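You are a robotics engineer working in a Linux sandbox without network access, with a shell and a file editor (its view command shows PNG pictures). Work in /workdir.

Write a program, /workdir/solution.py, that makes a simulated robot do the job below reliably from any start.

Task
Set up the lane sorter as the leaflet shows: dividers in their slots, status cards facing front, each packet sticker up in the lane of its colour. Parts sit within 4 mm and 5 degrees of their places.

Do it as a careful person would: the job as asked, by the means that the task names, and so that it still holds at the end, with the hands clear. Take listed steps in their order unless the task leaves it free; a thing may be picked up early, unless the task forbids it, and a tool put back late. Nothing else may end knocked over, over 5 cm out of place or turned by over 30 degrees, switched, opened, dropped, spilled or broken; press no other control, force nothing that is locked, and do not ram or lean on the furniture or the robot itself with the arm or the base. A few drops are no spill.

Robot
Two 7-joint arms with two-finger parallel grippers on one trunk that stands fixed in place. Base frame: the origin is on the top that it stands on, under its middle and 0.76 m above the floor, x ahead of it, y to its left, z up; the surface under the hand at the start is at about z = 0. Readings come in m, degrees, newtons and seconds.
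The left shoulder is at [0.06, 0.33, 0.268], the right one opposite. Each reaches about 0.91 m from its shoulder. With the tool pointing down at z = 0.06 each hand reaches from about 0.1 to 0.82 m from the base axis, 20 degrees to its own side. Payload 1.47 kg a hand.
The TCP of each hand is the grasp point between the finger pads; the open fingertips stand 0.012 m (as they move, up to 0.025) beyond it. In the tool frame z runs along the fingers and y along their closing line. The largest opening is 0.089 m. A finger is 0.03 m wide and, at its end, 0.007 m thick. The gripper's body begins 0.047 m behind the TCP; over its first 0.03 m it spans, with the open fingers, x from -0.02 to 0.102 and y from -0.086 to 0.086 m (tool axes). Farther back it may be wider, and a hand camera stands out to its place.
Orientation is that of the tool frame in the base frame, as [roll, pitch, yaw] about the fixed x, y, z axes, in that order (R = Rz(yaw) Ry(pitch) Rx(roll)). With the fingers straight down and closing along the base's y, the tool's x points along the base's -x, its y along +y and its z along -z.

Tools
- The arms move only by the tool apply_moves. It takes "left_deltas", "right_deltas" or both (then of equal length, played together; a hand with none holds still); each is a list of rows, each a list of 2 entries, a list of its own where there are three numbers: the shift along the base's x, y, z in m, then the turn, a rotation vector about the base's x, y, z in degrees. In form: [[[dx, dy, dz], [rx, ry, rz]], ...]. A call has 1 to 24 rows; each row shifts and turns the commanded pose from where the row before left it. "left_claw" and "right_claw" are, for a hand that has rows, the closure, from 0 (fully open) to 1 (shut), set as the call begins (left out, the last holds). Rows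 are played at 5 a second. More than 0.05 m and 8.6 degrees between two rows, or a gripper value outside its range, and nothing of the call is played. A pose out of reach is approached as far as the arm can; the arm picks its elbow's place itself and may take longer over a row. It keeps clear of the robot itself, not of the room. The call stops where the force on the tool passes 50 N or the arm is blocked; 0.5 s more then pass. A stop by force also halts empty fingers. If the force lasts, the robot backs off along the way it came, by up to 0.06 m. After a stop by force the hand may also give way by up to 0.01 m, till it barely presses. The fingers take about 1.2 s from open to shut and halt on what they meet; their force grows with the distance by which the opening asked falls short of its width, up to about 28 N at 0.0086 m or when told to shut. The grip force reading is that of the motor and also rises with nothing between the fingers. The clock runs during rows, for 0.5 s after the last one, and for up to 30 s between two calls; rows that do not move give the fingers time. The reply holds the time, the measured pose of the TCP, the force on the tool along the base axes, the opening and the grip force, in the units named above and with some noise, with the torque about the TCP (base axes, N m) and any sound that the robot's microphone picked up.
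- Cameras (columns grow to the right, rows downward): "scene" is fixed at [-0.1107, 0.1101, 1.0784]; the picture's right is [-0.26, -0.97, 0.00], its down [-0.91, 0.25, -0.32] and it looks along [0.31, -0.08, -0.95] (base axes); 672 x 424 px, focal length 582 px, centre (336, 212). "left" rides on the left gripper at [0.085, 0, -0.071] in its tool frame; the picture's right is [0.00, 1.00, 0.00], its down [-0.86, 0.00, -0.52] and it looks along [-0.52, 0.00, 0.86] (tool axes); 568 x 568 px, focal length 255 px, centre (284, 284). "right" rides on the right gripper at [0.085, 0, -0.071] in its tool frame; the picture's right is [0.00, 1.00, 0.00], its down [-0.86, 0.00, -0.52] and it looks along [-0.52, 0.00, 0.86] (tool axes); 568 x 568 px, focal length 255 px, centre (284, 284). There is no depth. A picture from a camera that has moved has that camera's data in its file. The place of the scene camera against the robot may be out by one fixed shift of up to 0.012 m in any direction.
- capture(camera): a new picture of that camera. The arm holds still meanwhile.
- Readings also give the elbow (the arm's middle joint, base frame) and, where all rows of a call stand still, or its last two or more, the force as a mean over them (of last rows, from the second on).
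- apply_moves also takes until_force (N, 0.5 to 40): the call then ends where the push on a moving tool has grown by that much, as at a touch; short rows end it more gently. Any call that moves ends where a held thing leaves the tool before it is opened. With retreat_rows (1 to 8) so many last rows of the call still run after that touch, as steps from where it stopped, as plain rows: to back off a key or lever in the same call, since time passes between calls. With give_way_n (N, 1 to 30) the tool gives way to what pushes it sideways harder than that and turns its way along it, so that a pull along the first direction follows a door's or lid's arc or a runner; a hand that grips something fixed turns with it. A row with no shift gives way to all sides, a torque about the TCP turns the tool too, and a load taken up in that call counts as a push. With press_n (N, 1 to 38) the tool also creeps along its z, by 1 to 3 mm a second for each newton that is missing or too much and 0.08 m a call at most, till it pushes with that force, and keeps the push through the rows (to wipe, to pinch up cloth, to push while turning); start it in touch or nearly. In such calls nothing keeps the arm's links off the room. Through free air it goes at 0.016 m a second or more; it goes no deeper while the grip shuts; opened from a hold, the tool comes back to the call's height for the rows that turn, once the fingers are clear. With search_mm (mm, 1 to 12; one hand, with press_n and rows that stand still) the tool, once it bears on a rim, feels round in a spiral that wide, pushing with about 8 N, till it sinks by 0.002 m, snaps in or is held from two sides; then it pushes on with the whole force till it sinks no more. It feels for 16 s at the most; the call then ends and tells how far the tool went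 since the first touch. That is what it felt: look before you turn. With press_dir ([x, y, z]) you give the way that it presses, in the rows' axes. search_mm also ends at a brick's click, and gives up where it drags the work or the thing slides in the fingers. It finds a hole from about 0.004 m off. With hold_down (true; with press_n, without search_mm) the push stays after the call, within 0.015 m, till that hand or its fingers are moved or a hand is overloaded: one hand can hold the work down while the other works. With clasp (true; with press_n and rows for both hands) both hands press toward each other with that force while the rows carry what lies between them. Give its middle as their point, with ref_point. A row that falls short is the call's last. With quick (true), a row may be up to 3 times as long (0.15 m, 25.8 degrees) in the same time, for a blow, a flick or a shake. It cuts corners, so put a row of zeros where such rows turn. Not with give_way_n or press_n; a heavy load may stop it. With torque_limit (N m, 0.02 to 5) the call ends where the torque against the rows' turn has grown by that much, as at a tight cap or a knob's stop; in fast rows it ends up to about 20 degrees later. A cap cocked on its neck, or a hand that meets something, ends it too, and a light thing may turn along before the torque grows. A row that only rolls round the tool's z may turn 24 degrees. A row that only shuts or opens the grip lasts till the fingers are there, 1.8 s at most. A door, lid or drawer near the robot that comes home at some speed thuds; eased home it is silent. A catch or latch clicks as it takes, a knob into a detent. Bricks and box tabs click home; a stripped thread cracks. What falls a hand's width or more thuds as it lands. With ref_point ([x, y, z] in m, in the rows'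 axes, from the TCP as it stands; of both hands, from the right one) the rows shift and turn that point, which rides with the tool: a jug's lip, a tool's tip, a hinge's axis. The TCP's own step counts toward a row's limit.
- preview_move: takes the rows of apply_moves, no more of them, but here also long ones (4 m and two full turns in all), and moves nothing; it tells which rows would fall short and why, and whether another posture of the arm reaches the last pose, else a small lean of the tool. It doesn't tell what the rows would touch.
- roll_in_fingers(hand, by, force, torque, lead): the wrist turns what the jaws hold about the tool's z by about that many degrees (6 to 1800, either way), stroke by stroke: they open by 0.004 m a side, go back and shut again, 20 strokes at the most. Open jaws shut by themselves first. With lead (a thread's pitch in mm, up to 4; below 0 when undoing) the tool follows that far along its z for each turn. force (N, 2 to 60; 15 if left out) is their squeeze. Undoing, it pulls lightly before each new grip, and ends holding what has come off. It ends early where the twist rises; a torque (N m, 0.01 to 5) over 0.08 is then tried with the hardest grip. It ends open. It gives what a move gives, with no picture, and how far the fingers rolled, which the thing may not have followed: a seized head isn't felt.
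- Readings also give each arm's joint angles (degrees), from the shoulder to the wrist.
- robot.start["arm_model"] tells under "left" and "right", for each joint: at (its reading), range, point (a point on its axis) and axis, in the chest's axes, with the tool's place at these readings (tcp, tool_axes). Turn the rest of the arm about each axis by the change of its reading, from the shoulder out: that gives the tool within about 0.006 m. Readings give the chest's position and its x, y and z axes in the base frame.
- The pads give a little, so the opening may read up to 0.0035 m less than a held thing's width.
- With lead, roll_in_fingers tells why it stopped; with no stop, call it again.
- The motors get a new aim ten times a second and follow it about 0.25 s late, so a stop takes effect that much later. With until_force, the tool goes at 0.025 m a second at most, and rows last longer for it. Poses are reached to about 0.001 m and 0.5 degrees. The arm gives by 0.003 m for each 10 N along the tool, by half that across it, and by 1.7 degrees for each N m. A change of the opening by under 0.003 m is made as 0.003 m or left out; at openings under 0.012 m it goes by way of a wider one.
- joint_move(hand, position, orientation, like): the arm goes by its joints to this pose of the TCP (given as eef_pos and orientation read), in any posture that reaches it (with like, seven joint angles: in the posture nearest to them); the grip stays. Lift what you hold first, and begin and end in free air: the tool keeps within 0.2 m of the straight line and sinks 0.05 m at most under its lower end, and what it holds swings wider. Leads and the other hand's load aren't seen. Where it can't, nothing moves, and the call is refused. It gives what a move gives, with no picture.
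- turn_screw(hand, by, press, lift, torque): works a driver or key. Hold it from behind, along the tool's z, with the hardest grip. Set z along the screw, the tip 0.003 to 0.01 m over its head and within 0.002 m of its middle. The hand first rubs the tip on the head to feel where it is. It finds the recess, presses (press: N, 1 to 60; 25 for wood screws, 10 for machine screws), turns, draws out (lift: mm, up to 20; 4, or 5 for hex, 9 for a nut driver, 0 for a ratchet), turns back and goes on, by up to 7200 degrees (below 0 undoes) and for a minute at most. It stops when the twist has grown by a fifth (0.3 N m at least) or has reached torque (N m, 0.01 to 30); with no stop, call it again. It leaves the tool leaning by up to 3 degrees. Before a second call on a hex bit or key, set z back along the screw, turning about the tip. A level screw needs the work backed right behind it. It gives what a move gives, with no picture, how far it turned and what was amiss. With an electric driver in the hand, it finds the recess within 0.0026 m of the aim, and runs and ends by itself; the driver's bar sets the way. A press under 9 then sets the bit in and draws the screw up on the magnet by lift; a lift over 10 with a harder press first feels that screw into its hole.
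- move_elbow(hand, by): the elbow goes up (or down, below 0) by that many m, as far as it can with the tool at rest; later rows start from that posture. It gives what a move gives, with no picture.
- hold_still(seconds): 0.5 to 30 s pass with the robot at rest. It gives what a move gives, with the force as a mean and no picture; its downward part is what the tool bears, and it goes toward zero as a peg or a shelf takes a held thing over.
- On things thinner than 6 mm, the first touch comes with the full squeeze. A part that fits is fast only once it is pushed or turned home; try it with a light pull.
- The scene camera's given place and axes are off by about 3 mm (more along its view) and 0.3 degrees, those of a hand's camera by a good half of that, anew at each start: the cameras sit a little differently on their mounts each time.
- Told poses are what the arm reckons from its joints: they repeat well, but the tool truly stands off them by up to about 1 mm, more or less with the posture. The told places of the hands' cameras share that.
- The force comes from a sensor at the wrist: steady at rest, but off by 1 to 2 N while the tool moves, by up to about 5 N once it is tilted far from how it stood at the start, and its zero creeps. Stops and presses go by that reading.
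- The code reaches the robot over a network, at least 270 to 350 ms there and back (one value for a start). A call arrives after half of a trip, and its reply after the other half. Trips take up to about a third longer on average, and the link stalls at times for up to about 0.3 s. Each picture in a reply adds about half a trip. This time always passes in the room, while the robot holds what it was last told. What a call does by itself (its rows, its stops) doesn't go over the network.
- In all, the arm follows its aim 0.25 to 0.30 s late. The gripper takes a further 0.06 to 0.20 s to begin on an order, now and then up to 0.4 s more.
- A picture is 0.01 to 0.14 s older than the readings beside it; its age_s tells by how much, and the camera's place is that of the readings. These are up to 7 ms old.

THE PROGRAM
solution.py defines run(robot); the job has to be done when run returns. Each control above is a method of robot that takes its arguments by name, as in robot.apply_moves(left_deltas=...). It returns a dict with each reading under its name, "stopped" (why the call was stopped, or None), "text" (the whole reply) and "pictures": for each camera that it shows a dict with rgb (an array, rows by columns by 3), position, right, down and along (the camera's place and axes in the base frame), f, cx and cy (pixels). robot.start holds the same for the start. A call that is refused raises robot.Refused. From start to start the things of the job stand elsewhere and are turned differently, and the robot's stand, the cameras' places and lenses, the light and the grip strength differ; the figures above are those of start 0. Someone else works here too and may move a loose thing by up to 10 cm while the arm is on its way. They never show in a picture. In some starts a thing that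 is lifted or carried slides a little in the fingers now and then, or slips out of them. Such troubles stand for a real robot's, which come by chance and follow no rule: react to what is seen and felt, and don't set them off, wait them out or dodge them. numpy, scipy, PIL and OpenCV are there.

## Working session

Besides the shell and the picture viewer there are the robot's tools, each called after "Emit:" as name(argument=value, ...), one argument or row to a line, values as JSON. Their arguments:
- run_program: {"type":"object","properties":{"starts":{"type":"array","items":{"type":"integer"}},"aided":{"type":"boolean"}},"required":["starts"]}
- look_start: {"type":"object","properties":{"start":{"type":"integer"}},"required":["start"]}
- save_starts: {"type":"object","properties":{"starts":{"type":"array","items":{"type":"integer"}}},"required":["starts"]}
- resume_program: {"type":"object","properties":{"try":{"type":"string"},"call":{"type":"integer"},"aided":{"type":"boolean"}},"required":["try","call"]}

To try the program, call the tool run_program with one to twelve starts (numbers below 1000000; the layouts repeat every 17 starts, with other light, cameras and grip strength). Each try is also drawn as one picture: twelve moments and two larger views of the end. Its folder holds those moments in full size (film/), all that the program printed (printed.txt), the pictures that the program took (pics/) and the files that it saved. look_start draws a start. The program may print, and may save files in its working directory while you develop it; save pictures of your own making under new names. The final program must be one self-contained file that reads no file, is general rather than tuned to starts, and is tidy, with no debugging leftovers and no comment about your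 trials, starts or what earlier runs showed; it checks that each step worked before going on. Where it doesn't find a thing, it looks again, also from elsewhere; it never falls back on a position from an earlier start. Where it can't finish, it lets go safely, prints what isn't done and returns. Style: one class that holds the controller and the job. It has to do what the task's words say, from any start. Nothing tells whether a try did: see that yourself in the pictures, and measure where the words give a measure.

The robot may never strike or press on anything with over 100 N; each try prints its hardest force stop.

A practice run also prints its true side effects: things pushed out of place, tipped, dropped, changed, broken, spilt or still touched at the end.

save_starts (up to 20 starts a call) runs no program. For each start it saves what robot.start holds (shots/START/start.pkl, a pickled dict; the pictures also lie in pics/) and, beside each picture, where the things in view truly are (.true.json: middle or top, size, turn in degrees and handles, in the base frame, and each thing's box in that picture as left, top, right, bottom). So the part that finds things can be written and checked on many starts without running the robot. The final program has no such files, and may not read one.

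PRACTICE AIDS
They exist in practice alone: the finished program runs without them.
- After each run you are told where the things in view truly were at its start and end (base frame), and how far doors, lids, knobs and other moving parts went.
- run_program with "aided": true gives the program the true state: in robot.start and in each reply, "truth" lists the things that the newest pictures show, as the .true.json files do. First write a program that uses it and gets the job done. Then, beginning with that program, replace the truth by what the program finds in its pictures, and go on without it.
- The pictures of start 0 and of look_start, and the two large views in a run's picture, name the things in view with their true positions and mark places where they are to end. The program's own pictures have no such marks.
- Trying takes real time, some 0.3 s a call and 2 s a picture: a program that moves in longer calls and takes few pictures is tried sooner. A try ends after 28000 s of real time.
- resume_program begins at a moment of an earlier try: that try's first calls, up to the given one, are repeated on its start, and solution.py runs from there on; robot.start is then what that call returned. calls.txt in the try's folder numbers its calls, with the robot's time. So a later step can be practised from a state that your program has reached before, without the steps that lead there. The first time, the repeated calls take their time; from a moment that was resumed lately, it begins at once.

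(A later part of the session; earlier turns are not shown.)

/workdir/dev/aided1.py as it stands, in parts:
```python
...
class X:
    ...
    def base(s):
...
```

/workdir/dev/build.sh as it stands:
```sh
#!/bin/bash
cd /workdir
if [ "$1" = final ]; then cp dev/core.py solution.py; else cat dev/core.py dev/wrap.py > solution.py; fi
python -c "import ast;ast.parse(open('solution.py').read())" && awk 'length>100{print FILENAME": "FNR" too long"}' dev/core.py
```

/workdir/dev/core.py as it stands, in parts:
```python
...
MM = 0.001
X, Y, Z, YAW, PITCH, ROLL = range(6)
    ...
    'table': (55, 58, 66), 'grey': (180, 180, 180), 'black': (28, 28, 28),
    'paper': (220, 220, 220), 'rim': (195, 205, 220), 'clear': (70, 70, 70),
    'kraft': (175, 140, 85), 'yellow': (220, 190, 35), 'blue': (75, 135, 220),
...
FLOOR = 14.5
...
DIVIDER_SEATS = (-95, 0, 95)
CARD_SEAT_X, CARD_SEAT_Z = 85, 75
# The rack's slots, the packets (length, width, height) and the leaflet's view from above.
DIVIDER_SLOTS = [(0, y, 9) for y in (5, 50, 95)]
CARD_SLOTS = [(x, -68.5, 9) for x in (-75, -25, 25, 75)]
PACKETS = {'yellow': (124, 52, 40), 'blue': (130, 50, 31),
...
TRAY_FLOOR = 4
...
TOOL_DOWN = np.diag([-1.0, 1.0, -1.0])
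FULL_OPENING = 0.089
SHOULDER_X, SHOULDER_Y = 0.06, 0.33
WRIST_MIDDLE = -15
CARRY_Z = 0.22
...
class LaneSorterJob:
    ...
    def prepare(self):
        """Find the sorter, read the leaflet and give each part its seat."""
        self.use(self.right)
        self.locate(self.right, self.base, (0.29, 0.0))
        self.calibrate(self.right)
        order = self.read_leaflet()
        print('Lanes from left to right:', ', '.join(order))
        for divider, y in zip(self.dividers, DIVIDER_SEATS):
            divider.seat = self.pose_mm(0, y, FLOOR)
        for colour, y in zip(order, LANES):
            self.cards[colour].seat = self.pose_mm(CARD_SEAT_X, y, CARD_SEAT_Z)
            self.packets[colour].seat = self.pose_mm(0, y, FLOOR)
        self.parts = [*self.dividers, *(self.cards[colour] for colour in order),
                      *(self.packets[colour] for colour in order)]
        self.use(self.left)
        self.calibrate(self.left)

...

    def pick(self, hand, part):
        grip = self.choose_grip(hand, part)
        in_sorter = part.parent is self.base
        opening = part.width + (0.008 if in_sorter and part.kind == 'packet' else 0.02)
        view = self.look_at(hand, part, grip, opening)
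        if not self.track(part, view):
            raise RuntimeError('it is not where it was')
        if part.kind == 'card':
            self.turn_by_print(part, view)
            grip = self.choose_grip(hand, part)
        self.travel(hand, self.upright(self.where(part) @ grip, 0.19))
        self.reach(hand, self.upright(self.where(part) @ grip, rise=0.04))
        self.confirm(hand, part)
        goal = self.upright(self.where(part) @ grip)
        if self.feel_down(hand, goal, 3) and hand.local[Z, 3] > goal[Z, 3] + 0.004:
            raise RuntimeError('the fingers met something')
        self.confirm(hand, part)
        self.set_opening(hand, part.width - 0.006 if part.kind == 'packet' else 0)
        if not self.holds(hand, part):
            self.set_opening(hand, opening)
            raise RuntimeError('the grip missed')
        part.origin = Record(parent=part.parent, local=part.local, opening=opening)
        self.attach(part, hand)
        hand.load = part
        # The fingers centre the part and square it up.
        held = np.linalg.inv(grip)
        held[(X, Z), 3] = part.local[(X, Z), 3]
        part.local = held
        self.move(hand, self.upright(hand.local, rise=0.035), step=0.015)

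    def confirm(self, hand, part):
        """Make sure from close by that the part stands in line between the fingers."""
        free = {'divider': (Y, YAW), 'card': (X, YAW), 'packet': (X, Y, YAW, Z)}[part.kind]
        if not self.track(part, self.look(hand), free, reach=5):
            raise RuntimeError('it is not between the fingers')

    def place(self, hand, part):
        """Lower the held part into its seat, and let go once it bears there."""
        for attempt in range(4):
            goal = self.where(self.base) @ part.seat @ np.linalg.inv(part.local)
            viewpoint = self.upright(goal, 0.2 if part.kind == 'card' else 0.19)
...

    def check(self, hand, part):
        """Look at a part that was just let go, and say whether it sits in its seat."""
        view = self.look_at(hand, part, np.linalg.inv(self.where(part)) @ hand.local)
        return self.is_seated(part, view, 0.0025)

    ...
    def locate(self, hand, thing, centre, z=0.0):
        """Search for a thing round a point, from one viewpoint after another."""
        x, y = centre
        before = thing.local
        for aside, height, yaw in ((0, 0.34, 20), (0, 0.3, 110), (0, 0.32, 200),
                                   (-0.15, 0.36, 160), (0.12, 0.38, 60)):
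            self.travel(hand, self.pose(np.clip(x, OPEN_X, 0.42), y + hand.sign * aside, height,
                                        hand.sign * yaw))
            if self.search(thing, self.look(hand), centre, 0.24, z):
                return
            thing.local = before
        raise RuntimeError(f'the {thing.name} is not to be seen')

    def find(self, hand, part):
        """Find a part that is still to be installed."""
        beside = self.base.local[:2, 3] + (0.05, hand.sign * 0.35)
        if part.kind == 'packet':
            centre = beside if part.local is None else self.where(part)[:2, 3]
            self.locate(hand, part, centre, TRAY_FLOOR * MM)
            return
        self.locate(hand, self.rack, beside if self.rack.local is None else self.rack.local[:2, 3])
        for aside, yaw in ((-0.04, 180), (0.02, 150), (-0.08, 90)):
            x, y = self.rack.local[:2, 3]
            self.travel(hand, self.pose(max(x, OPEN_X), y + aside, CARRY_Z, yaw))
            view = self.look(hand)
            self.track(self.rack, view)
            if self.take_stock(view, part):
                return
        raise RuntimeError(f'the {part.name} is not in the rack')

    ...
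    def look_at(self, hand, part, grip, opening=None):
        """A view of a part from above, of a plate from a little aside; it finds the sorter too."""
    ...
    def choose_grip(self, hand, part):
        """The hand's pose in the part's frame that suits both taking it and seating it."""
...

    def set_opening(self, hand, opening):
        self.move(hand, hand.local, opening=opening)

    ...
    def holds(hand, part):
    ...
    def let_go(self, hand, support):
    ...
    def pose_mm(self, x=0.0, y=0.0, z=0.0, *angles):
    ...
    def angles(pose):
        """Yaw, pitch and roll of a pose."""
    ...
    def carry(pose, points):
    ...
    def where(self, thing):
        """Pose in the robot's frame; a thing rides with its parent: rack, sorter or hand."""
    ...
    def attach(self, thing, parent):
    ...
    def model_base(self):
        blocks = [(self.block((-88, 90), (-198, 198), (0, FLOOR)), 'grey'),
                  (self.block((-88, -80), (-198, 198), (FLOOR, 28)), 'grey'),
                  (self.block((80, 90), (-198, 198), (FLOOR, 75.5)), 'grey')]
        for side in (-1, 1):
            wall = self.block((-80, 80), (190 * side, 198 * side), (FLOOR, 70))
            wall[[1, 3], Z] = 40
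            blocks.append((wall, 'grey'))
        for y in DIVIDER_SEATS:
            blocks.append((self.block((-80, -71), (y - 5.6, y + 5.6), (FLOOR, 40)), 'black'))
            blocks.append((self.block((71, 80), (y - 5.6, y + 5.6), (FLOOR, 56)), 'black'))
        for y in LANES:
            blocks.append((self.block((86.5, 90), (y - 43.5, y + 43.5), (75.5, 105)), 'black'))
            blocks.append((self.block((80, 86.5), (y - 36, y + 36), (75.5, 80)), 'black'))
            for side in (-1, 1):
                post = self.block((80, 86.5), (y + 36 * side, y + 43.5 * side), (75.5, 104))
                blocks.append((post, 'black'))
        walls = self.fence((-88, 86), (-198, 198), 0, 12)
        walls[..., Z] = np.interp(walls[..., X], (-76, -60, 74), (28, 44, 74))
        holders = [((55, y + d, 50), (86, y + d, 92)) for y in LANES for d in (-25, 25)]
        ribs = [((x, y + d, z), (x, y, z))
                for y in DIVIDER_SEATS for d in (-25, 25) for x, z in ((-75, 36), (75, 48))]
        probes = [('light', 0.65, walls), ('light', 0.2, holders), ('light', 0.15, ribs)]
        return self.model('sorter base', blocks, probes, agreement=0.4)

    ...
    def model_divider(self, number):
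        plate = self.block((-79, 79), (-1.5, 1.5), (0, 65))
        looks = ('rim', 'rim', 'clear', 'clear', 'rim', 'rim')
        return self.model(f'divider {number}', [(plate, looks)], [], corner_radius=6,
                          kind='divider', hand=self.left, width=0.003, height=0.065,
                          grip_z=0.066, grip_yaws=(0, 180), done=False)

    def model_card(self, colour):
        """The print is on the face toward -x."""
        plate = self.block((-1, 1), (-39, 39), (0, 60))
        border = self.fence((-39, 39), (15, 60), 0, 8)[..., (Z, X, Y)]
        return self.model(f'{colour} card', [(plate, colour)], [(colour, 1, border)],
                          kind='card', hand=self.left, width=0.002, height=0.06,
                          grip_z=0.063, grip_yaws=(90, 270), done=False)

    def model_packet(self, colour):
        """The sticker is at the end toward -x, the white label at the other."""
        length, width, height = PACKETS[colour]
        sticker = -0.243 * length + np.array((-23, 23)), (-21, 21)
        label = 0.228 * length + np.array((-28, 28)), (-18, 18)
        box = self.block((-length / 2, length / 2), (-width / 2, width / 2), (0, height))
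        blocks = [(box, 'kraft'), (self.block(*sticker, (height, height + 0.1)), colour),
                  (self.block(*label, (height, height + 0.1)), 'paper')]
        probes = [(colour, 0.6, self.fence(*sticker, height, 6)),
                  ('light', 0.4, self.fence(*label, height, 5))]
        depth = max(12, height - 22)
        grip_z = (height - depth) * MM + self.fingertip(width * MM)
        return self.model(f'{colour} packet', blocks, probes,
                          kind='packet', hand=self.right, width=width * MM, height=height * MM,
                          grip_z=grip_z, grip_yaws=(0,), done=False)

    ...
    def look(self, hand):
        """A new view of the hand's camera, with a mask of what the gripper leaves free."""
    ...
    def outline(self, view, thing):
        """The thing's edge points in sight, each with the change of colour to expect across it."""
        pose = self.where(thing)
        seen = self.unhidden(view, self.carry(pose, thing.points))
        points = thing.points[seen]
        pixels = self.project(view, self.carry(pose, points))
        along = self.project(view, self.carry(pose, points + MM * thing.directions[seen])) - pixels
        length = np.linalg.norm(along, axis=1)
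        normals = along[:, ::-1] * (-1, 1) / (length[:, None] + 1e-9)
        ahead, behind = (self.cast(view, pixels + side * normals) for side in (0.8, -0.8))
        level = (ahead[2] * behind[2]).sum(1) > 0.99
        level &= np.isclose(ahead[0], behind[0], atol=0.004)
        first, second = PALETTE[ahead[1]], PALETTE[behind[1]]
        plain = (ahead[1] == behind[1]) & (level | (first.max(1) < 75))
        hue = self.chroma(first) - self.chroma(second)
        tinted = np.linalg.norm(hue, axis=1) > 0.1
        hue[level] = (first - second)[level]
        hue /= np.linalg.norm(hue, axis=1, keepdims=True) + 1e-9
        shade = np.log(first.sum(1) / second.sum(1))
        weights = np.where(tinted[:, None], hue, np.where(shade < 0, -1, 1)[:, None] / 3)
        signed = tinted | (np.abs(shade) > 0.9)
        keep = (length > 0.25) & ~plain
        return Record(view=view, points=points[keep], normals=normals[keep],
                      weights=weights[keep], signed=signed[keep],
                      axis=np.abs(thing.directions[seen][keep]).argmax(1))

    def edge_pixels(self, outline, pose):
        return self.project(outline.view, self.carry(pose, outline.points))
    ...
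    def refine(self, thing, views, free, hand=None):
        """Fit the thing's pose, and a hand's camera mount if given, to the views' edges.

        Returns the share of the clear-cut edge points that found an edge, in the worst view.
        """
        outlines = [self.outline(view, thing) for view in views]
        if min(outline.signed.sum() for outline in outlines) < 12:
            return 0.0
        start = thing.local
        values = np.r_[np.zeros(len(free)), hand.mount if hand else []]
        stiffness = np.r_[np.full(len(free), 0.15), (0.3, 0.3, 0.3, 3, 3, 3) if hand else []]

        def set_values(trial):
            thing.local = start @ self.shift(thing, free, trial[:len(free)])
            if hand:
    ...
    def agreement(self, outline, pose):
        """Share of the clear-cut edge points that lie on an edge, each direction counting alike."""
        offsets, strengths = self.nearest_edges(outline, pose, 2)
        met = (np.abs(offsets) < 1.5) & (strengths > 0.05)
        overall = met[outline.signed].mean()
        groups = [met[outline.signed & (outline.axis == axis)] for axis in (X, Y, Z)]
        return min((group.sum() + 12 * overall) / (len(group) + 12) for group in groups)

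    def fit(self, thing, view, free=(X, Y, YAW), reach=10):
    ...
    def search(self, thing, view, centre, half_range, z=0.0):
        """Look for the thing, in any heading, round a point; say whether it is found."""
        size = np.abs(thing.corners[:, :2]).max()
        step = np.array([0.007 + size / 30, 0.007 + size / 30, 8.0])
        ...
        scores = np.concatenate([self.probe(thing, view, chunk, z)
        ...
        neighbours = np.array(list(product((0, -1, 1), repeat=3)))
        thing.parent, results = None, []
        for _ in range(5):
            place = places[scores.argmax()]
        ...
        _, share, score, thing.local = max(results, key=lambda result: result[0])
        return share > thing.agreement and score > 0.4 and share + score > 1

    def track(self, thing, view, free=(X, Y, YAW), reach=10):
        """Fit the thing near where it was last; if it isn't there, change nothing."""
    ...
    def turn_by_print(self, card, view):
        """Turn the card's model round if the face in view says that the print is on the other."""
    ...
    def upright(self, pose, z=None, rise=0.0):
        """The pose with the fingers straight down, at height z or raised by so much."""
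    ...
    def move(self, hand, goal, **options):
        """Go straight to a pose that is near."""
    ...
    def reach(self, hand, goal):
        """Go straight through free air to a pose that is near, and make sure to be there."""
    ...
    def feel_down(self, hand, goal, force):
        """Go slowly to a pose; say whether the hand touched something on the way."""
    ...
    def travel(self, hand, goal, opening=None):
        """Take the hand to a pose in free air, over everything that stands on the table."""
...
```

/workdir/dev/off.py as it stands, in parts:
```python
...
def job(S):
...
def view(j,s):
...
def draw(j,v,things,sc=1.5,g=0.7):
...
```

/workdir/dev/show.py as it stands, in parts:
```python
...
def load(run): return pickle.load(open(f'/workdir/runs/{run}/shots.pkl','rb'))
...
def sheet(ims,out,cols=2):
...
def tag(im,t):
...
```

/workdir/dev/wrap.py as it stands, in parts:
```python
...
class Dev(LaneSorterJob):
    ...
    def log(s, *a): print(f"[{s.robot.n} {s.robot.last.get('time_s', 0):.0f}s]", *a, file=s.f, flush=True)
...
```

```bash
cd /workdir && grep -n -A32 'place left blue card' runs/009_start0/log.txt | grep ' go ' | cut -c1-150 | sed 's/  */ /g' | awk 'NR>=4' | head -24; grep -A60 'install yellow packet' runs/009_start0/log.txt | cut -c1-170 | sed 's/  */ /g' | head -48
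```

```text
286-[237 371s] go l [284. 22. 220. 88. 0. 0.] off [0.1 0.1 0.2] gap 2.0 F [ 0.3 0.1 -0.3] q [ 8 -23 41 135 17 63 -52] ez 0.55 
287-[238 372s] go l [284. 22. 193. 88. 0. 0.] off [-0.1 -0.5 -0.5] gap 2.0 F [0.4 0.2 0.1] q [ 8 -20 43 138 16 58 -51] ez 0.56 
288-[239 374s] go l [284. 22. 132. 88. 0. 0.] off [-0. 0.3 32.3] gap 2.0 F [0.6 1.1 0. ] q [ 8 -17 45 140 15 53 -50] ez 0.56 stopped 
289-[240 376s] go l [284. 22. 220. 88. 0. 0.] off [ 0.4 -0.6 0.1] gap 2.0 F [ 0.3 -0.1 -0.3] q [ 9 -22 41 134 16 64 -51] ez 0.55 
290-[241 377s] go l [250. 4. 220. 88. 0. 0.] off [-0.3 -0.4 0. ] gap 2.0 F [ 0.5 0.2 -0.2] q [ 12 -24 43 135 18 64 -47] ez 0.55 
292-[244 380s] go l [284. 22. 220. 88. 0. 0.] off [ 0. -0.5 -0.3] gap 2.0 F [ 0.2 -0.1 -0.1] q [ 10 -22 40 135 16 63 -51] ez 0.56 
293-[245 381s] go l [284. 22. 193. 88. 0. 0.] off [-0.1 0.6 -0.2] gap 2.0 F [ 0.3 0.2 -0.1] q [ 10 -20 41 138 15 58 -51] ez 0.56 
294-[246 384s] go l [284. 22. 132. 88. 0. 0.] off [-0.2 0.7 32. ] gap 2.0 F [ 0.3 0.1 -0.2] q [ 10 -17 43 141 14 53 -49] ez 0.56 stopp
295-[247 385s] go l [284. 23. 220. 88. 0. 0.] off [0.1 0.3 0.2] gap 2.0 F [ 0.2 0.2 -0.1] q [ 11 -22 39 135 15 63 -51] ez 0.56 
296-[248 387s] go l [250. 4. 220. 88. 0. 0.] off [ 0.9 -0.6 -0.5] gap 2.0 F [ 0.3 0.2 -0.3] q [ 14 -23 42 135 17 64 -46] ez 0.55 
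298-[251 390s] go l [284. 22. 220. 88. 0. 0.] off [-1.6 -0.1 -0.2] gap 2.0 F [ 0.3 0.1 -0.3] q [ 12 -22 39 135 15 63 -50] ez 0.56 
299-[252 392s] go l [284. 22. 193. 88. 0. 0.] off [0.1 0.1 0.4] gap 2.0 F [ 0.1 0.2 -0.1] q [ 11 -19 40 138 14 58 -50] ez 0.56 
300-[253 394s] go l [284. 22. 132. 88. 0. 0.] off [ 0.2 -0. 32.5] gap 2.0 F [0.4 0.4 0.2] q [ 11 -16 42 141 13 52 -48] ez 0.56 stopped 
301-[254 395s] go l [284. 22. 220. 88. 0. -0.] off [-0.4 0.6 0.1] gap 2.0 F [ 0.4 0.1 -0.3] q [ 12 -22 38 135 14 63 -50] ez 0.56 
302-[255 396s] go l [250. 4. 220. 88. 0. 0.] off [ 0. -0.3 0.3] gap 2.0 F [ 0.4 0.2 -0.1] q [ 15 -23 41 135 16 64 -46] ez 0.55 
304-[258 399s] go l [284. 22. 220. 88. 0. 0.] off [ 0.6 -0.3 0.4] gap 2.0 F [ 0.4 0.2 -0.1] q [ 13 -21 38 135 14 63 -50] ez 0.56 
305-[259 401s] go l [284. 22. 193. 88. 0. 0.] off [ 0.1 0.1 -0.2] gap 2.0 F [0.2 0.1 0. ] q [ 13 -19 39 138 14 58 -49] ez 0.56 
306-[260 404s] go l [284. 22. 132. 88. 0. 0.] off [0. 0.3 5.4] gap 2.0 F [0.3 0. 0.4] q [ 12 -12 41 143 11 47 -47] ez 0.56 stopped in 
307-[261 406s] go l [284. 22. 138. 88. 0. 0.] off [ 0. 0. -0.1] gap 20.0 F [0.1 0.2 0.2] q [ 12 -12 41 143 11 47 -46] ez 0.56 
309-[262 407s] go l [284. 22. 210. 89. 0. 0.] off [-0.7 0.1 -0.2] gap 20.0 F [ 0.6 0.5 -0.6] q [ 14 -20 37 136 14 61 -49] ez 0.56 
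310-[263 409s] go l [224. 24. 210. 89. 0. 0.] off [ 1.2 -0.5 0.3] gap 20.0 F [0.2 0.1 0. ] q [ 20 -29 38 141 19 64 -46] ez 0.55 
[324 494s] > install yellow packet
[325 496s] go l [ 218. -166. 400. 88. -0. 0.] off [-1.3 0.4 -0.2] gap 20.0 F [-0.1 0.1 -0.3] q [ 97 13 -31 74 7 95 -24] ez 0.54 
[326 498s] go l [ 260. -166. 400. 88. -0. 0.] off [ 1.9 -0.1 0.3] gap 20.0 F [-0.1 0.1 -0.2] q [ 92 17 -31 69 9 96 -29] ez 0.53 
[327 502s] go l [300. 500. 400. 170. 0. 0.] off [-2.4 0.4 0.2] gap 20.0 F [0.3 0.2 0. ] q [ 58 -65 -38 114 -40 119 8] ez 0.43 
[327 502s] > locate right yellow packet
[328 507s] go r [ 260. -372. 400. -20. 0. 0.] off [-1.3 0.2 -0.4] gap 88.7 F [ 0.3 -0.4 -0.3] q [ 39 -58 -21 126 -19 109 -139] ez 0.46 
[329 508s] go r [ 260. -372. 340. -20. 0. 0.] off [ 0.3 -0.1 -0.1] gap 88.7 F [ 0.1 -0.4 -0.2] q [ 38 -63 -24 138 -22 102 -138] ez 0.44 
[331 509s] > search yellow packet 
[331 509s] fit #60 yellow packet 0.77 d [ 1.2 -0.1 0. 1. 0. 0. ] err [-1. 0.8 0. ] -0.0
[331 509s] fit #60 yellow packet 0.29 d [-2.6 4.5 0. 3. 0. 0. ] err [32.6 33.5 0.1] 92.0
[331 509s] fit #60 yellow packet 0.29 d [13.6 -0.1 0. 2. 0. 0. ] err [ 41.3 -33.3 0.1] -95.0
[331 509s] fit #60 yellow packet 0.40 d [ 1.4 -9.6 0. -11.3 0. 0. ] err [61.3 -0.6 0.1] 179.7
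[331 509s] fit #60 yellow packet 0.22 d [2.8 7.4 0. 9.5 0. 0. ] err [59.6 18.4 0. ] 144.5
[331 509s] < search True
[331 509s] > pick right yellow packet
[333 513s] go r [ 403. -417. 340. 7. 0. 0.] off [ 0.5 -0.3 0.5] gap 88.7 F [ 0. -0.1 -0.5] q [ 62 -47 -49 119 -34 96 -167] ez 0.49 
[334 514s] go r [ 403. -417. 210. 7. 0. 0.] off [-0.8 0.4 -0.5] gap 72.0 F [ 0.1 -0.3 0.1] q [ 60 -51 -60 138 -44 78 -164] ez 0.47 
[336 516s] fit #61 yellow packet 0.94 d [ 0.1 -0.1 0. 0.4 0. 0. ] err [-0.9 0.7 0. ] 0.4
[337 518s] go r [ 403. -417. 190. 7. 0. 0.] off [-1. -0.5 0.3] gap 72.0 F [-0.3 -0.2 -0.5] q [ 60 -51 -62 140 -46 75 -163] ez 0.47 
[338 519s] go r [ 403. -417. 88. 7. 0. 0.] off [ 0.6 0.6 -0.4] gap 72.0 F [ 0.7 -0.1 0. ] q [ 67 -46 -82 147 -57 59 -160] ez 0.48 
[340 521s] fit #62 yellow packet 0.04 d [ 5.3 0.1 -0.7 -4.7 0. 0. ] err [ 19.1 -25.5 -0.6] -4.4
[340 521s] ! pick it is not between the fingers
[340 521s] > put_back right
[340 521s] > locate right yellow packet
[341 524s] go r [ 404. -417. 340. 7. -0. 0.] off [-0.5 0. 0.6] gap 72.0 F [ 0.3 -0.3 -0.3] q [ 63 -49 -49 119 -35 96 -166] ez 0.49 
[342 525s] go r [ 403. -417. 340. -20. 0. 0.] off [ 0.4 0.1 -0.2] gap 72.0 F [ 0.2 -0.4 -0.3] q [ 56 -43 -47 120 -30 93 -144] ez 0.51 
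[344 526s] > search yellow packet 
[344 526s] fit #63 yellow packet 0.90 d [ 0.3 -1.1 0. -0.5 0. 0. ] err [0. 1. 0.] 0.5
[344 526s] fit #63 yellow packet 0.36 d [ 0.8 2.2 0. -0.1 0. 0. ] err [34.5 32.4 0. ] 90.9
[344 526s] fit #63 yellow packet 0.27 d [0.1 4.8 0. 3.7 0. 0. ] err [ 30.7 -27.3 0. ] -89.3
[344 526s] fit #63 yellow packet 0.23 d [ 1.5 8.2 0. 14.2 0. 0. ] err [ 35.7 -29.5 0.1] -100.8
[344 526s] fit #63 yellow packet 0.32 d [ 5.1 -0.4 0. 0.2 0. 0. ] err [ 61.5 -10.3 0. ] -160.8
[344 526s] < search True
[344 526s] > pick right yellow packet
[346 530s] go r [ 388. -391. 340. 7. 0. 0.] off [-0.3 0.4 -0.1] gap 72.0 F [ 0.2 0.2 -0.8] q [ 62 -50 -45 123 -33 96 -162] ez 0.48 
[347 532s] go r [ 388. -391. 210. 7. 0. 0.] off [ 0.2 -0.8 -0.5] gap 72.0 F [ 0.1 0. -0.5] q [ 60 -53 -57 141 -43 79 -160] ez 0.47 
[349 533s] fit #64 yellow packet 0.95 d [ 0. -0. 0. -0.1 0. 0. ] err [0.1 1. 0. ] 0.4
[350 534s] go r [ 388. -391. 190. 7. 0. 0.] off [0.3 0.4 0.2] gap 72.0 F [ 0.5 -0.2 -0.3] q [ 60 -53 -59 143 -45 76 -159] ez 0.47 
[351 536s] go r [ 388. -391. 88. 7. 0. 0.] off [ 0. 0. -0.9] gap 72.0 F [ 0.1 -0.6 -0.2] q [ 66 -48 -78 150 -57 60 -156] ez 0.47 
[353 538s] fit #65 yellow packet 0.95 d [ 0.6 0.2 -1.7 -0.2 0. 0. ] err [ 0.6 1.2 -1.7] 0.2
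[354 540s] go r [ 388. -391. 47. 7. 0. 0.] off [-0.4 -0.4 21.1] gap 72.0 F [ 0.3 -0.2 -0.1] q [ 68 -46 -83 151 -60 56 -154] ez 0.47 stopped in row 
[354 540s] ! pick the fingers met something
[354 540s] > put_back right
[354 540s] > locate right yellow packet
[355 542s] go r [ 388. -391. 340. 7. 0. 0.] off [-0.6 0.3 0.2] gap 72.0 F [ 0.2 -0.1 -0.4] q [ 62 -50 -45 123 -33 96 -163] ez 0.48 
[356 544s] go r [ 388. -391. 340. -20. 0. 0.] off [ 0.1 -0.4 -0.2] gap 72.0 F [ 0.5 -0.4 -0.7] q [ 54 -44 -43 123 -28 92 -140] ez 0.50 
[358 546s] > search yellow packet 
[358 546s] fit #66 yellow packet 0.90 d [-0.9 -0.3 0. 1.4 0. 0. ] err [0. 1.2 0. ] 0.4
```

```bash
cd /workdir && cat > dev/rp.py <<'E'
"""replay helper for Dev logs"""
import sys; sys.path.insert(0,'/workdir/dev')
from off import *
def restore(j,S,i,nxt=False):
    """state as it was when shot i was taken (nxt: as of the next shot, for things not held)"""
    st,m=S[i][5]; by={t.name:t for t in (j.base,j.rack,j.leaflet,*j.parts)}; by['left']=j.left; by['right']=j.right
    for n,(p,l,seat,done) in st.items():
        t=by[n]; t.parent=None if p is None else by[p]; t.local=l
        if seat is not None: t.seat=seat; t.done=done
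    j.left.mount,j.right.mount=m[0].copy(),m[1].copy(); j.left.load=j.right.load=None
    return view(j,S[i]),by
def show(run,items,out='/workdir/view/a.png',cols=2,sc=1.4,fit=None):
    S=load(run); j=job(S); ims=[]
    for it in items:
        i,names=it[0],it[1]
        v,by=restore(j,S,i); th=[by[n] for n in names]; t=''
        if len(it)>2: t=f'{j.fit(th[0],v,*it[2:]):.2f}'
        ims.append(tag(draw(j,v,th,sc),f'{i} {t}'))
    sheet(ims,out,cols)
E
python -c "
import sys; sys.path.insert(0,'dev')
from rp import *
show('009_start0',[(23,['sorter base'],(X,Y,YAW)),(34,['blue card'],(X,YAW),5),(14,['divider 1'],(Z,PITCH)),(32,['blue card'],(X,Y,YAW))])"
```

```text
(no output)
```

View /workdir/view/a.png

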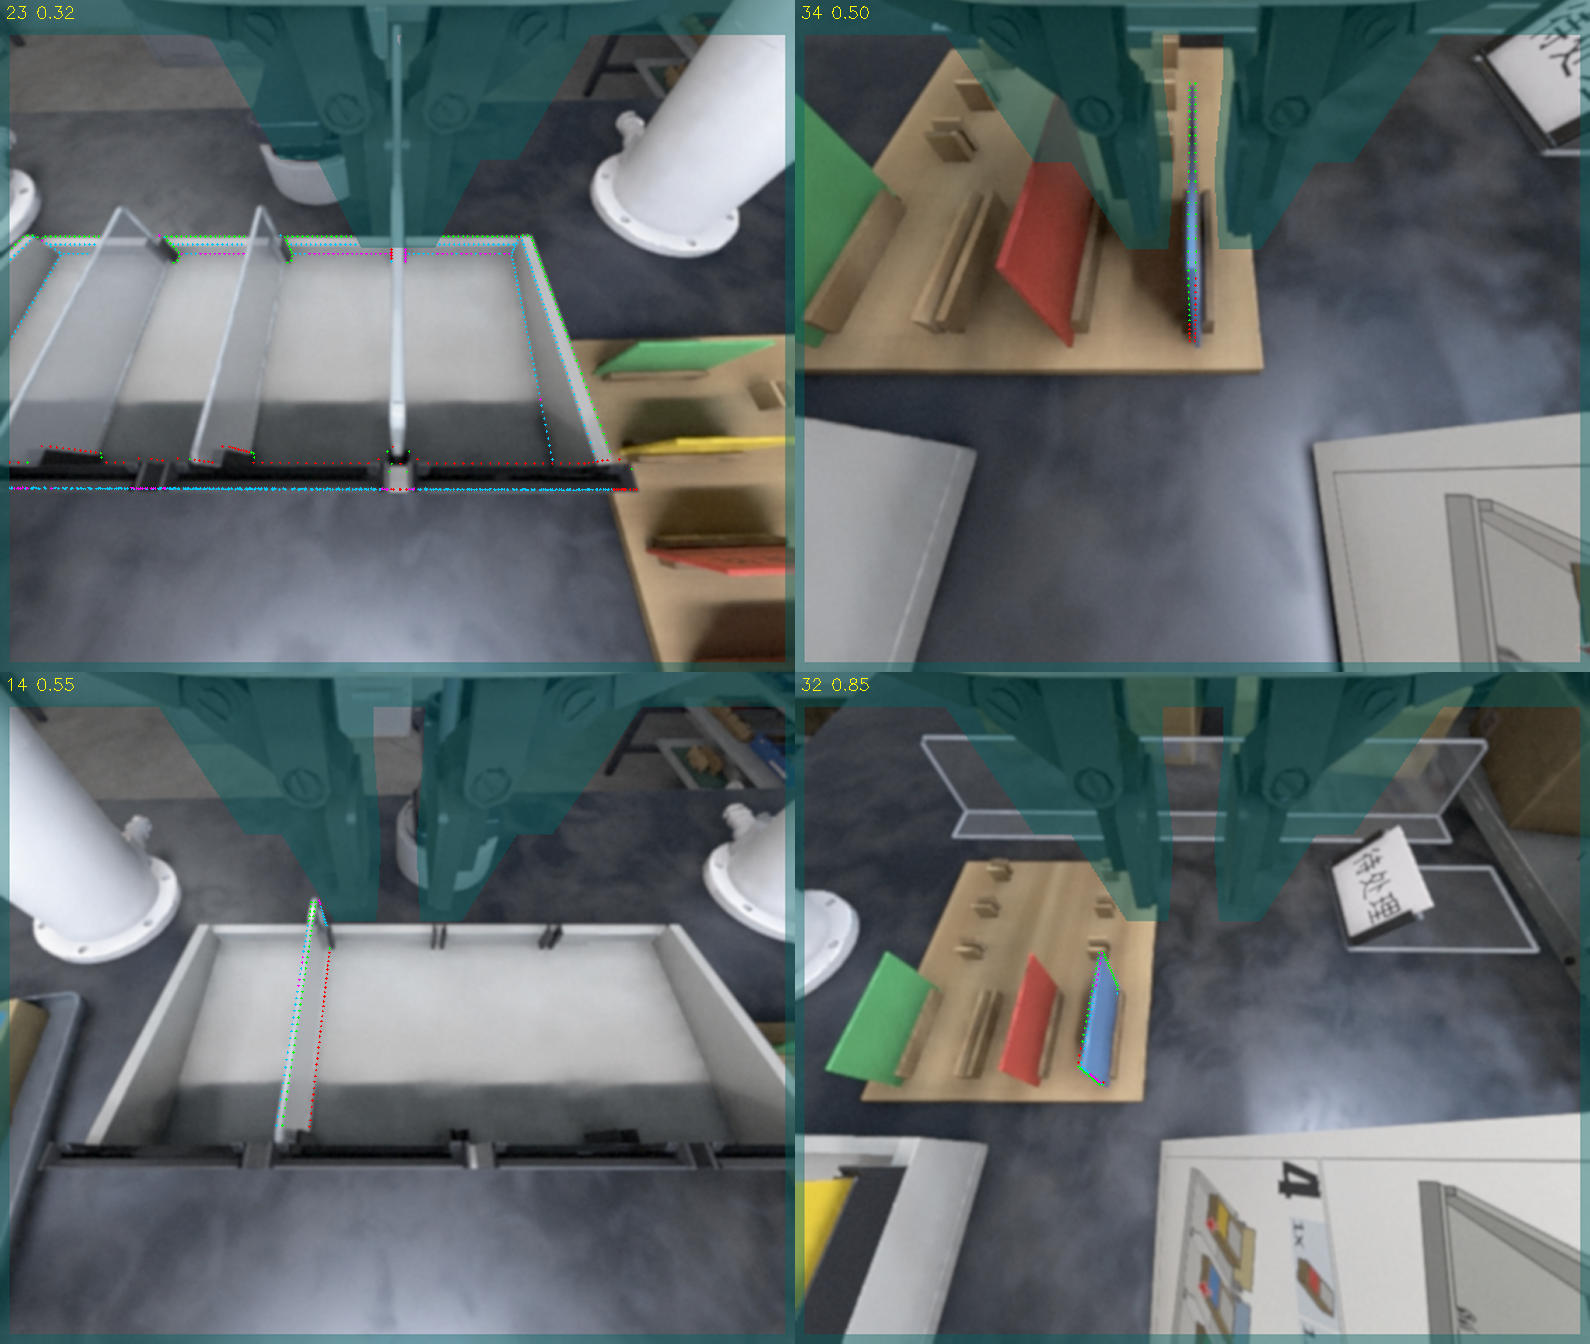

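```bash
cd /workdir && python - <<'E'
s=open('dev/core.py').read()
def rep(a,b,n=1):
    global s
    assert s.count(a)==n,(a,s.count(a)); s=s.replace(a,b)
def between(a,b,new):
    global s
    i=s.index(a); k=s.index(b,i); s=s[:i]+new+s[k:]
rep("'clear': (70, 70, 70)","'clear': (80, 80, 80)")
rep("""        self.parts = [*self.dividers, *(self.cards[colour] for colour in order),
                      *(self.packets[colour] for colour in order)]
""","""        # Tallest packet first: it can be gripped over the top of any that lies close by.
        self.parts = [*self.dividers, *(self.cards[colour] for colour in order),
                      *sorted(self.packets.values(), key=lambda packet: -packet.height)]
""")
between("    def pick(self, hand, part):","    def check(self, hand, part):",'''    def pick(self, hand, part):
        """Measure a part from above, go down round it, grip it and lift it."""
        view = self.look_at(hand, part, self.choose_grip(hand, part))
        if not self.track(part, view, (X, Y, YAW, part.tilt)):
            raise RuntimeError('it is not where it was')
        if part.kind == 'card':
            self.turn_by_print(part, view)
        grip = self.choose_grip(hand, part)
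        left, right = self.finger_margins(part, view)
        opening = part.width + left + right
        aim = grip @ self.pose(y=(left - right) / 2)
        self.travel(hand, self.upright(self.where(part) @ aim, 0.19), opening)
        self.reach(hand, self.upright(self.where(part) @ aim, rise=0.04))
        self.confirm(hand, part)
        goal = self.upright(self.where(part) @ aim)
        if self.feel_down(hand, goal, 3) and hand.local[Z, 3] > goal[Z, 3] + 0.004:
            if abs(left - right) > 0.002:
                self.draw_aside(hand, part, np.sign(left - right))
            raise RuntimeError('the fingers met something')
        self.confirm(hand, part)
        self.squeeze(hand, part)
        if not self.holds(hand, part):
            self.set_opening(hand, opening)
            raise RuntimeError('the grip missed')
        part.origin = Record(parent=part.parent, local=part.local)
        self.attach(part, hand)
        hand.load = part
        # The fingers centre the part and square it up.
        held = np.linalg.inv(grip)
        along = 0 if part.kind == 'packet' else self.carry(part.local, grip[:3, 3])[X]
        held[X, 3] = part.local[X, 3] if part.kind == 'packet' else along
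        held[Z, 3] = part.local[Z, 3]
        part.local = held
        self.move(hand, self.upright(hand.local, rise=0.035), step=0.015)

    def confirm(self, hand, part):
        """Make sure from close by that the part stands in line between the fingers."""
        free = {'divider': (Y, YAW), 'card': (X, YAW), 'packet': (X, Y, YAW)}[part.kind]
        if not self.track(part, self.look(hand), (*free, part.tilt), reach=5):
            raise RuntimeError('it is not between the fingers')

    def place(self, hand, part):
        """Lower the held part into its seat, and let go once it bears there."""
        for attempt, (along, across) in enumerate(SEAT_TRIALS):
            goal = self.where(self.base) @ part.seat @ np.linalg.inv(part.local)
            viewpoint = self.upright(goal, 0.19)
            if part.kind == 'card':
                viewpoint[:2, 3] += 0.4 * (self.base.local[:2, 3] - viewpoint[:2, 3])
                viewpoint[Z, 3] = CARRY_Z
            self.travel(hand, viewpoint)
            if not self.track(self.base, self.look(hand)):
                self.locate(hand, self.base, self.base.local[:2, 3])
                continue
            goal = self.where(self.base) @ part.seat @ np.linalg.inv(part.local)
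            goal = goal @ self.pose_mm(along, across)
            self.travel(hand, self.upright(goal, viewpoint[Z, 3]))
            clearance = {'divider': 0.085, 'card': 0.055, 'packet': 0.045}[part.kind]
            self.reach(hand, self.pose(z=clearance) @ goal)
            touched = self.feel_down(hand, self.pose(z=-0.006) @ goal,
                                     3 if part.kind == 'packet' else 5)
            # A part that has slid down in the fingers bears early; the check after it tells.
            allowance = 0.011 if part.kind == 'packet' or attempt == 0 else 0.022
            if touched and hand.local[Z, 3] < goal[Z, 3] + allowance:
                self.let_go(hand, self.base)
                return
            print(f'The {part.name} did not come to rest in its seat; lifting it again.')
        raise RuntimeError('it does not go in')

''')
rep("""        held = np.linalg.inv(grip)
        along = 0 if part.kind == 'packet' else self.carry(part.local, grip[:3, 3])[X]
        held[X, 3] = part.local[X, 3] if part.kind == 'packet' else along
        held[Z, 3] = part.local[Z, 3]
        part.local = held
""","""        along, _, up = self.carry(part.local, grip[:3, 3])
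        part.local = self.pose(along, 0, up) @ np.linalg.inv(grip)
""")
rep("CARD_SEAT_X, CARD_SEAT_Z = 85, 75\n","CARD_SEAT_X, CARD_SEAT_Z = 85, 75\n# Shifts, along and across the fingers, with which a part is offered to its seat.\nSEAT_TRIALS = ((0, 0), (1.5, 0), (-1.5, 0), (0, 1), (0, -1), (0, 0))\n")
rep("    def set_opening(self, hand, opening):",'''    def finger_margins(self, part, view):
        """How wide of a part to keep the fingers, on its left and on its right."""
        if part.kind != 'packet':
            return 0.01, 0.01
        if part.parent is self.base:
            return 0.004, 0.004
        pose = self.where(part)
        room = {1: np.inf, -1: np.inf}
        for other in self.packets.values():
            if other is part or other.done:
                continue
            tracked = other.local is not None and self.track(other, view)
            if tracked or self.search(other, view, pose[:2, 3], 0.2, TRAY_FLOOR * MM):
                x, y, _ = self.carry(np.linalg.inv(pose) @ self.where(other), other.points).T
                for side in room:
                    beside = side * y[(np.abs(x) < 0.02) & (side * y > 0)]
                    room[side] = (beside - part.width / 2).min(initial=room[side])
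        return [np.clip((room[side] - FINGER_THICKNESS) / 2, 0.002, 0.012) for side in room]

    def draw_aside(self, hand, part, side):
        """With a finger resting on a lower neighbour, draw the packet away by its upper edge."""
        self.move(hand, self.upright(hand.local, rise=0.0015))
        self.squeeze(hand, part)
        if self.holds(hand, part):
            self.move(hand, hand.local @ self.pose(y=side * 0.01), step=0.005, until_force=5)
        self.set_opening(hand, part.width + 0.008)

    def squeeze(self, hand, part):
        self.set_opening(hand, part.width - 0.006 if part.kind == 'packet' else 0)

    def set_opening(self, hand, opening):''')
rep("FULL_OPENING = 0.089\n","FULL_OPENING = 0.089\nFINGER_THICKNESS = 0.008\n")
rep("""            self.locate(hand, part, centre, TRAY_FLOOR * MM)
            return
""","""            self.locate(hand, part, centre, TRAY_FLOOR * MM)
            self.attach(part, self.base)
            if (np.abs(part.local[:2, 3]) < (0.09, 0.2)).all():
                part.local[Z, 3] = FLOOR * MM
            else:
                self.attach(part, None)
            return
""")
rep("""        x, y = centre
        before = thing.local
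        for aside, height""","""        x, y = centre
        for aside, height""")
rep("""                return
            thing.local = before
        raise RuntimeError(f'the {thing.name} is not to be seen')""","""                return
        raise RuntimeError(f'the {thing.name} is not to be seen')""")
rep("        thing.parent, results = None, []\n","        before, results = (thing.parent, thing.local), []\n        thing.parent = None\n")
rep("""        return share > thing.agreement and score > 0.4 and share + score > 1
""","""        found = share > thing.agreement and score > 0.4 and share + score > 1
        if not found:
            thing.parent, thing.local = before
        return found
""")
rep("grip_z=0.066, grip_yaws=(0, 180), done=False)","grip_z=0.066, grip_yaws=(0, 180), tilt=ROLL, done=False)")
rep("grip_z=0.063, grip_yaws=(90, 270), done=False)","grip_z=0.063, grip_yaws=(90, 270), tilt=PITCH, done=False)")
rep("grip_z=grip_z, grip_yaws=(0,), done=False)","grip_z=grip_z, grip_yaws=(0,), tilt=Z, done=False)")
rep("""        signed = tinted | (np.abs(shade) > 0.9)
        keep = (length > 0.25) & ~plain
        return Record(view=view, points=points[keep], normals=normals[keep],
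                      weights=weights[keep], signed=signed[keep],
""","""        signed = tinted | (np.abs(shade) > 0.9)
        # What borders on black may lie in its shadow.
        sure = signed & (tinted | (np.minimum(first.max(1), second.max(1)) > 40))
        keep = (length > 0.25) & ~plain
        return Record(view=view, points=points[keep], normals=normals[keep],
                      weights=weights[keep], signed=signed[keep], sure=sure[keep],
""")
rep("if min(outline.signed.sum() for","if min(outline.sure.sum() for")
rep("""        overall = met[outline.signed].mean()
        groups = [met[outline.signed & (outline.axis == axis)] for axis in (X, Y, Z)]
""","""        counted = outline.sure | (outline.signed & met)
        overall = met[counted].mean()
        groups = [met[counted & (outline.axis == axis)] for axis in (X, Y, Z)]
""")
open('dev/core.py','w').write(s)
E
sed -i 's/^import sys; sys.path.insert(0,.\/workdir\/dev.)$/import sys; sys.path.insert(0,"\/workdir\/dev")/' dev/rp.py
cat >> dev/rp.py <<'E'
TN=lambda n:('lane sorter base' if n == 'sorter base' else 'divider rack' if n == 'rack' else 'short lane divider' if 'divider' in n else n.replace(' card', ' status card').replace(' packet', '-stickered packet'))
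def terr(j,thing,T):
    P=j.where(thing); c=[t for t in T or [] if t['name']==TN(thing.name)]
    if not c: return np.full(4,np.nan)
    mid=j.carry(P,(thing.corners.min(0)+thing.corners.max(0))/2)
    t=min(c,key=lambda t:np.linalg.norm(np.subtract(t['centre'],mid)))
    return np.r_[(mid-t['centre'])@P[:3,:3]*1000,(j.angles(P)[0]-t['yaw']-90+180)%360-180].round(1)
E
cat > /tmp/u1.py <<'E'
import sys; sys.path.insert(0,'/workdir/dev')
from rp import *
S=load('009_start0'); j=job(S)
for i,n in ((27,'yellow card'),(32,'blue card'),(37,'blue card'),(42,'blue card'),(50,'green card'),(55,'red card')):
    v,by=restore(j,S,i); t=by[n]; a=j.fit(t,v,(X,Y,YAW,PITCH)); print(i,n,round(a,2),terr(j,t,S[i][4]),j.angles(j.where(t)).round(1)[1],end=' | ')
    for k in (1,2):
        L=t.local; v,by=restore(j,S,i+k); t.local=L; a=j.fit(t,v,(X,YAW,PITCH),5); print(round(a,2),terr(j,t,S[i][4]),j.angles(j.where(t)).round(1)[1],end=' | ')
    print()
for i in (0,1,2,3,5,6,7,13,14,18,19,23,25,26,30,31,45,59):
    v,by=restore(j,S,i if i else 1); t=j.base; P=t.local; a=j.fit(t,v); o=[a]
    for D in (j.pose(yaw=180),j.pose(y=0.03),j.pose(y=-0.095),j.pose(y=0.095),j.pose(x=0.03),j.pose(x=-0.03)):
        t.local=P@D; o.append(j.fit(t,v))
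    print(i,np.round(o,2))
for i,n in ((14,'divider 1'),(19,'divider 2'),(26,'divider 3')):
    v,by=restore(j,S,i); t=by[n]; o=[]
    for D in (j.pose(),j.pose(z=0.02),j.pose(y=0.007),j.pose(y=-0.007),j.pose(y=0.02)):
        t.local=t.seat@D; a=j.fit(t,v,(Z,PITCH)); o.append(f'{a:.2f} {err(j,t.local,t.seat@D)[[2,4]]}')
    print(i,o)
E
python /tmp/u1.py
```

```text
27 yellow card 1.0 [-1.2 -0.4 -0.  -0. ] 0.2 | 0.98 [-0.6 -0.4 -0.  -0.1] 0.0 | 0.76 [-0.5 -0.4 -0.  -0.3] -0.0 | 
32 blue card 1.0 [-0.4  0.3 -0.  -0.7] -2.0 | 0.66 [ 0.2  0.3 -0.  -0.7] -2.2 | 0.7 [ 0.1  0.3 -0.  -0.3] -1.5 | 
37 blue card 1.0 [-0.3 -0.  -0.  -0.6] -2.2 | 0.77 [ 0.7 -0.  -0.  -0.7] -3.3 | 0.7 [ 0.4 -0.  -0.  -0.3] -2.1 | 
42 blue card 1.0 [-0.3 -0.1 -0.  -0.5] -2.0 | 0.83 [ 0.4 -0.1 -0.  -0.7] -2.9 | 0.69 [-0.1 -0.1 -0.  -0.3] -1.2 | 
50 green card 1.0 [-0.9 -0.4  0.   0.6] -0.1 | 0.87 [-0.7 -0.4 -0.   0.4] 0.3 | 0.7 [-0.6 -0.4 -0.   0.2] -0.1 | 
55 red card 1.0 [-1.1 -0.4 -0.   0.4] 0.3 | 0.86 [-0.3 -0.4 -0.   0.2] -0.1 | 0.83 [-0.4 -0.4 -0.   0.5] 0.3 | 
0 [0.99 0.26 0.35 0.33 0.37 0.37 0.18]
1 [0.99 0.26 0.35 0.33 0.37 0.37 0.18]
2 [1.   0.29 0.22 0.29 0.41 0.56 0.44]
3 [1.   0.16 0.22 0.38 0.34 0.38 0.17]
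5 [0.99 0.27 0.25 0.34 0.35 0.33 0.3 ]
6 [1.   0.27 0.19 0.4  0.3  0.36 0.35]
7 [0.99 0.15 0.44 0.31 0.36 0.32 0.24]
13 [1.   0.2  0.41 0.27 0.37 0.33 0.16]
14 [0.99 0.21 0.19 0.29 0.49 0.5  0.24]
18 [1.   0.2  0.19 0.27 0.42 0.27 0.17]
19 [1.   0.22 0.34 0.24 0.57 0.46 0.14]
23 [0.69 0.24 0.13 0.77 0.19 0.37 0.14]
25 [1.   0.26 0.13 0.81 0.22 0.37 0.12]
26 [0.97 0.25 0.14 0.52 0.26 0.18 0.25]
30 [0.98 0.45 0.34 0.5  0.84 0.05 0.16]
31 [0.97 0.2  0.26 0.43 0.54 0.41 0.4 ]
45 [1.   0.48 0.55 0.36 0.48 0.36 0.26]
59 [0.73 0.24 0.15 0.26 0.37 0.21 0.25]
14 ['1.00 [1.4 0.3]', '1.00 [-18.5   0.3]', '0.26 [18.1 -6.8]', '0.76 [-22.8   0.2]', '0.03 [14.8 -3.8]']
19 ['1.00 [0.6 0.3]', '1.00 [-19.3   0.3]', '1.00 [-22.9   0.1]', '0.25 [17.1 -7. ]', '0.05 [ 0.7 -0.1]']
26 ['1.00 [-0.9 -0.2]', '1.00 [-20.8  -0. ]', '1.00 [-24.1  -0.1]', '0.22 [15.9 -7.2]', '0.02 [-3.5  1.3]']
```

```bash
cd /workdir && sed -i "s/return self.model('sorter base', blocks, probes, agreement=0.4)/return self.model('sorter base', blocks, probes)/" dev/core.py && dev/build.sh
cat > dev/lg.sh <<'E'
#!/bin/bash
# lg.sh run pattern before after
grep -B${3:-0} -A${4:-0} -- "$2" /workdir/runs/$1/log.txt | sed 's/  */ /g; s/ 0\. 0\.\]/]/; s/stopped in row/STOP/' | cut -c1-${5:-150}
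E
cat > dev/sum.py <<'E'
import sys,re,glob,collections,numpy as np
for r in sorted(glob.glob(f'/workdir/runs/{sys.argv[1]}*')):
    L=open(r+'/log.txt').read().split('\n'); print('==',r.split('/')[-1])
    A=collections.defaultdict(list); ctx=''; insearch=False
    for l in L:
        if '> search' in l: insearch=True; best=[]
        m=re.search(r'fit #(\d+) (.*?) (\d\.\d\d) d',l)
        if m:
            k=m[2].split()[-1] if 'divider' not in m[2] else 'divider'
            if insearch: best.append((float(m[3]),k,m[1]))
            else: A[k].append((float(m[3]),m[1]))
        if '< search' in l: insearch=False; b=max(best); A['s:'+b[1]].append((b[0],b[2]))
    print('  low:',*[k+' '+','.join(f'{a:.2f}#{i}' for a,i in sorted(v)[:2])+';' for k,v in A.items()])
    ez=[float(x) for l in L for x in re.findall(r'ez (\d\.\d+)',l)]
    print('  min elbow',min(ez),'postures',sum('> change_posture' in l for l in L),'heard',[re.search(r'\[(\d+)',l)[1]+l.split('heard')[1][:12] for l in L if 'heard' in l])
    for l in L:
        if 'FINAL' in l:
            E=re.findall(r'(\w\w):\[(.*?)\] (\S+)',l); print('  final',*[f"{n}:{np.linalg.norm([float(x) for x in v.split()]):.1f}/{abs(float(t)):.0f}" for n,v,t in E])
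E
```

```text
(no output)
```

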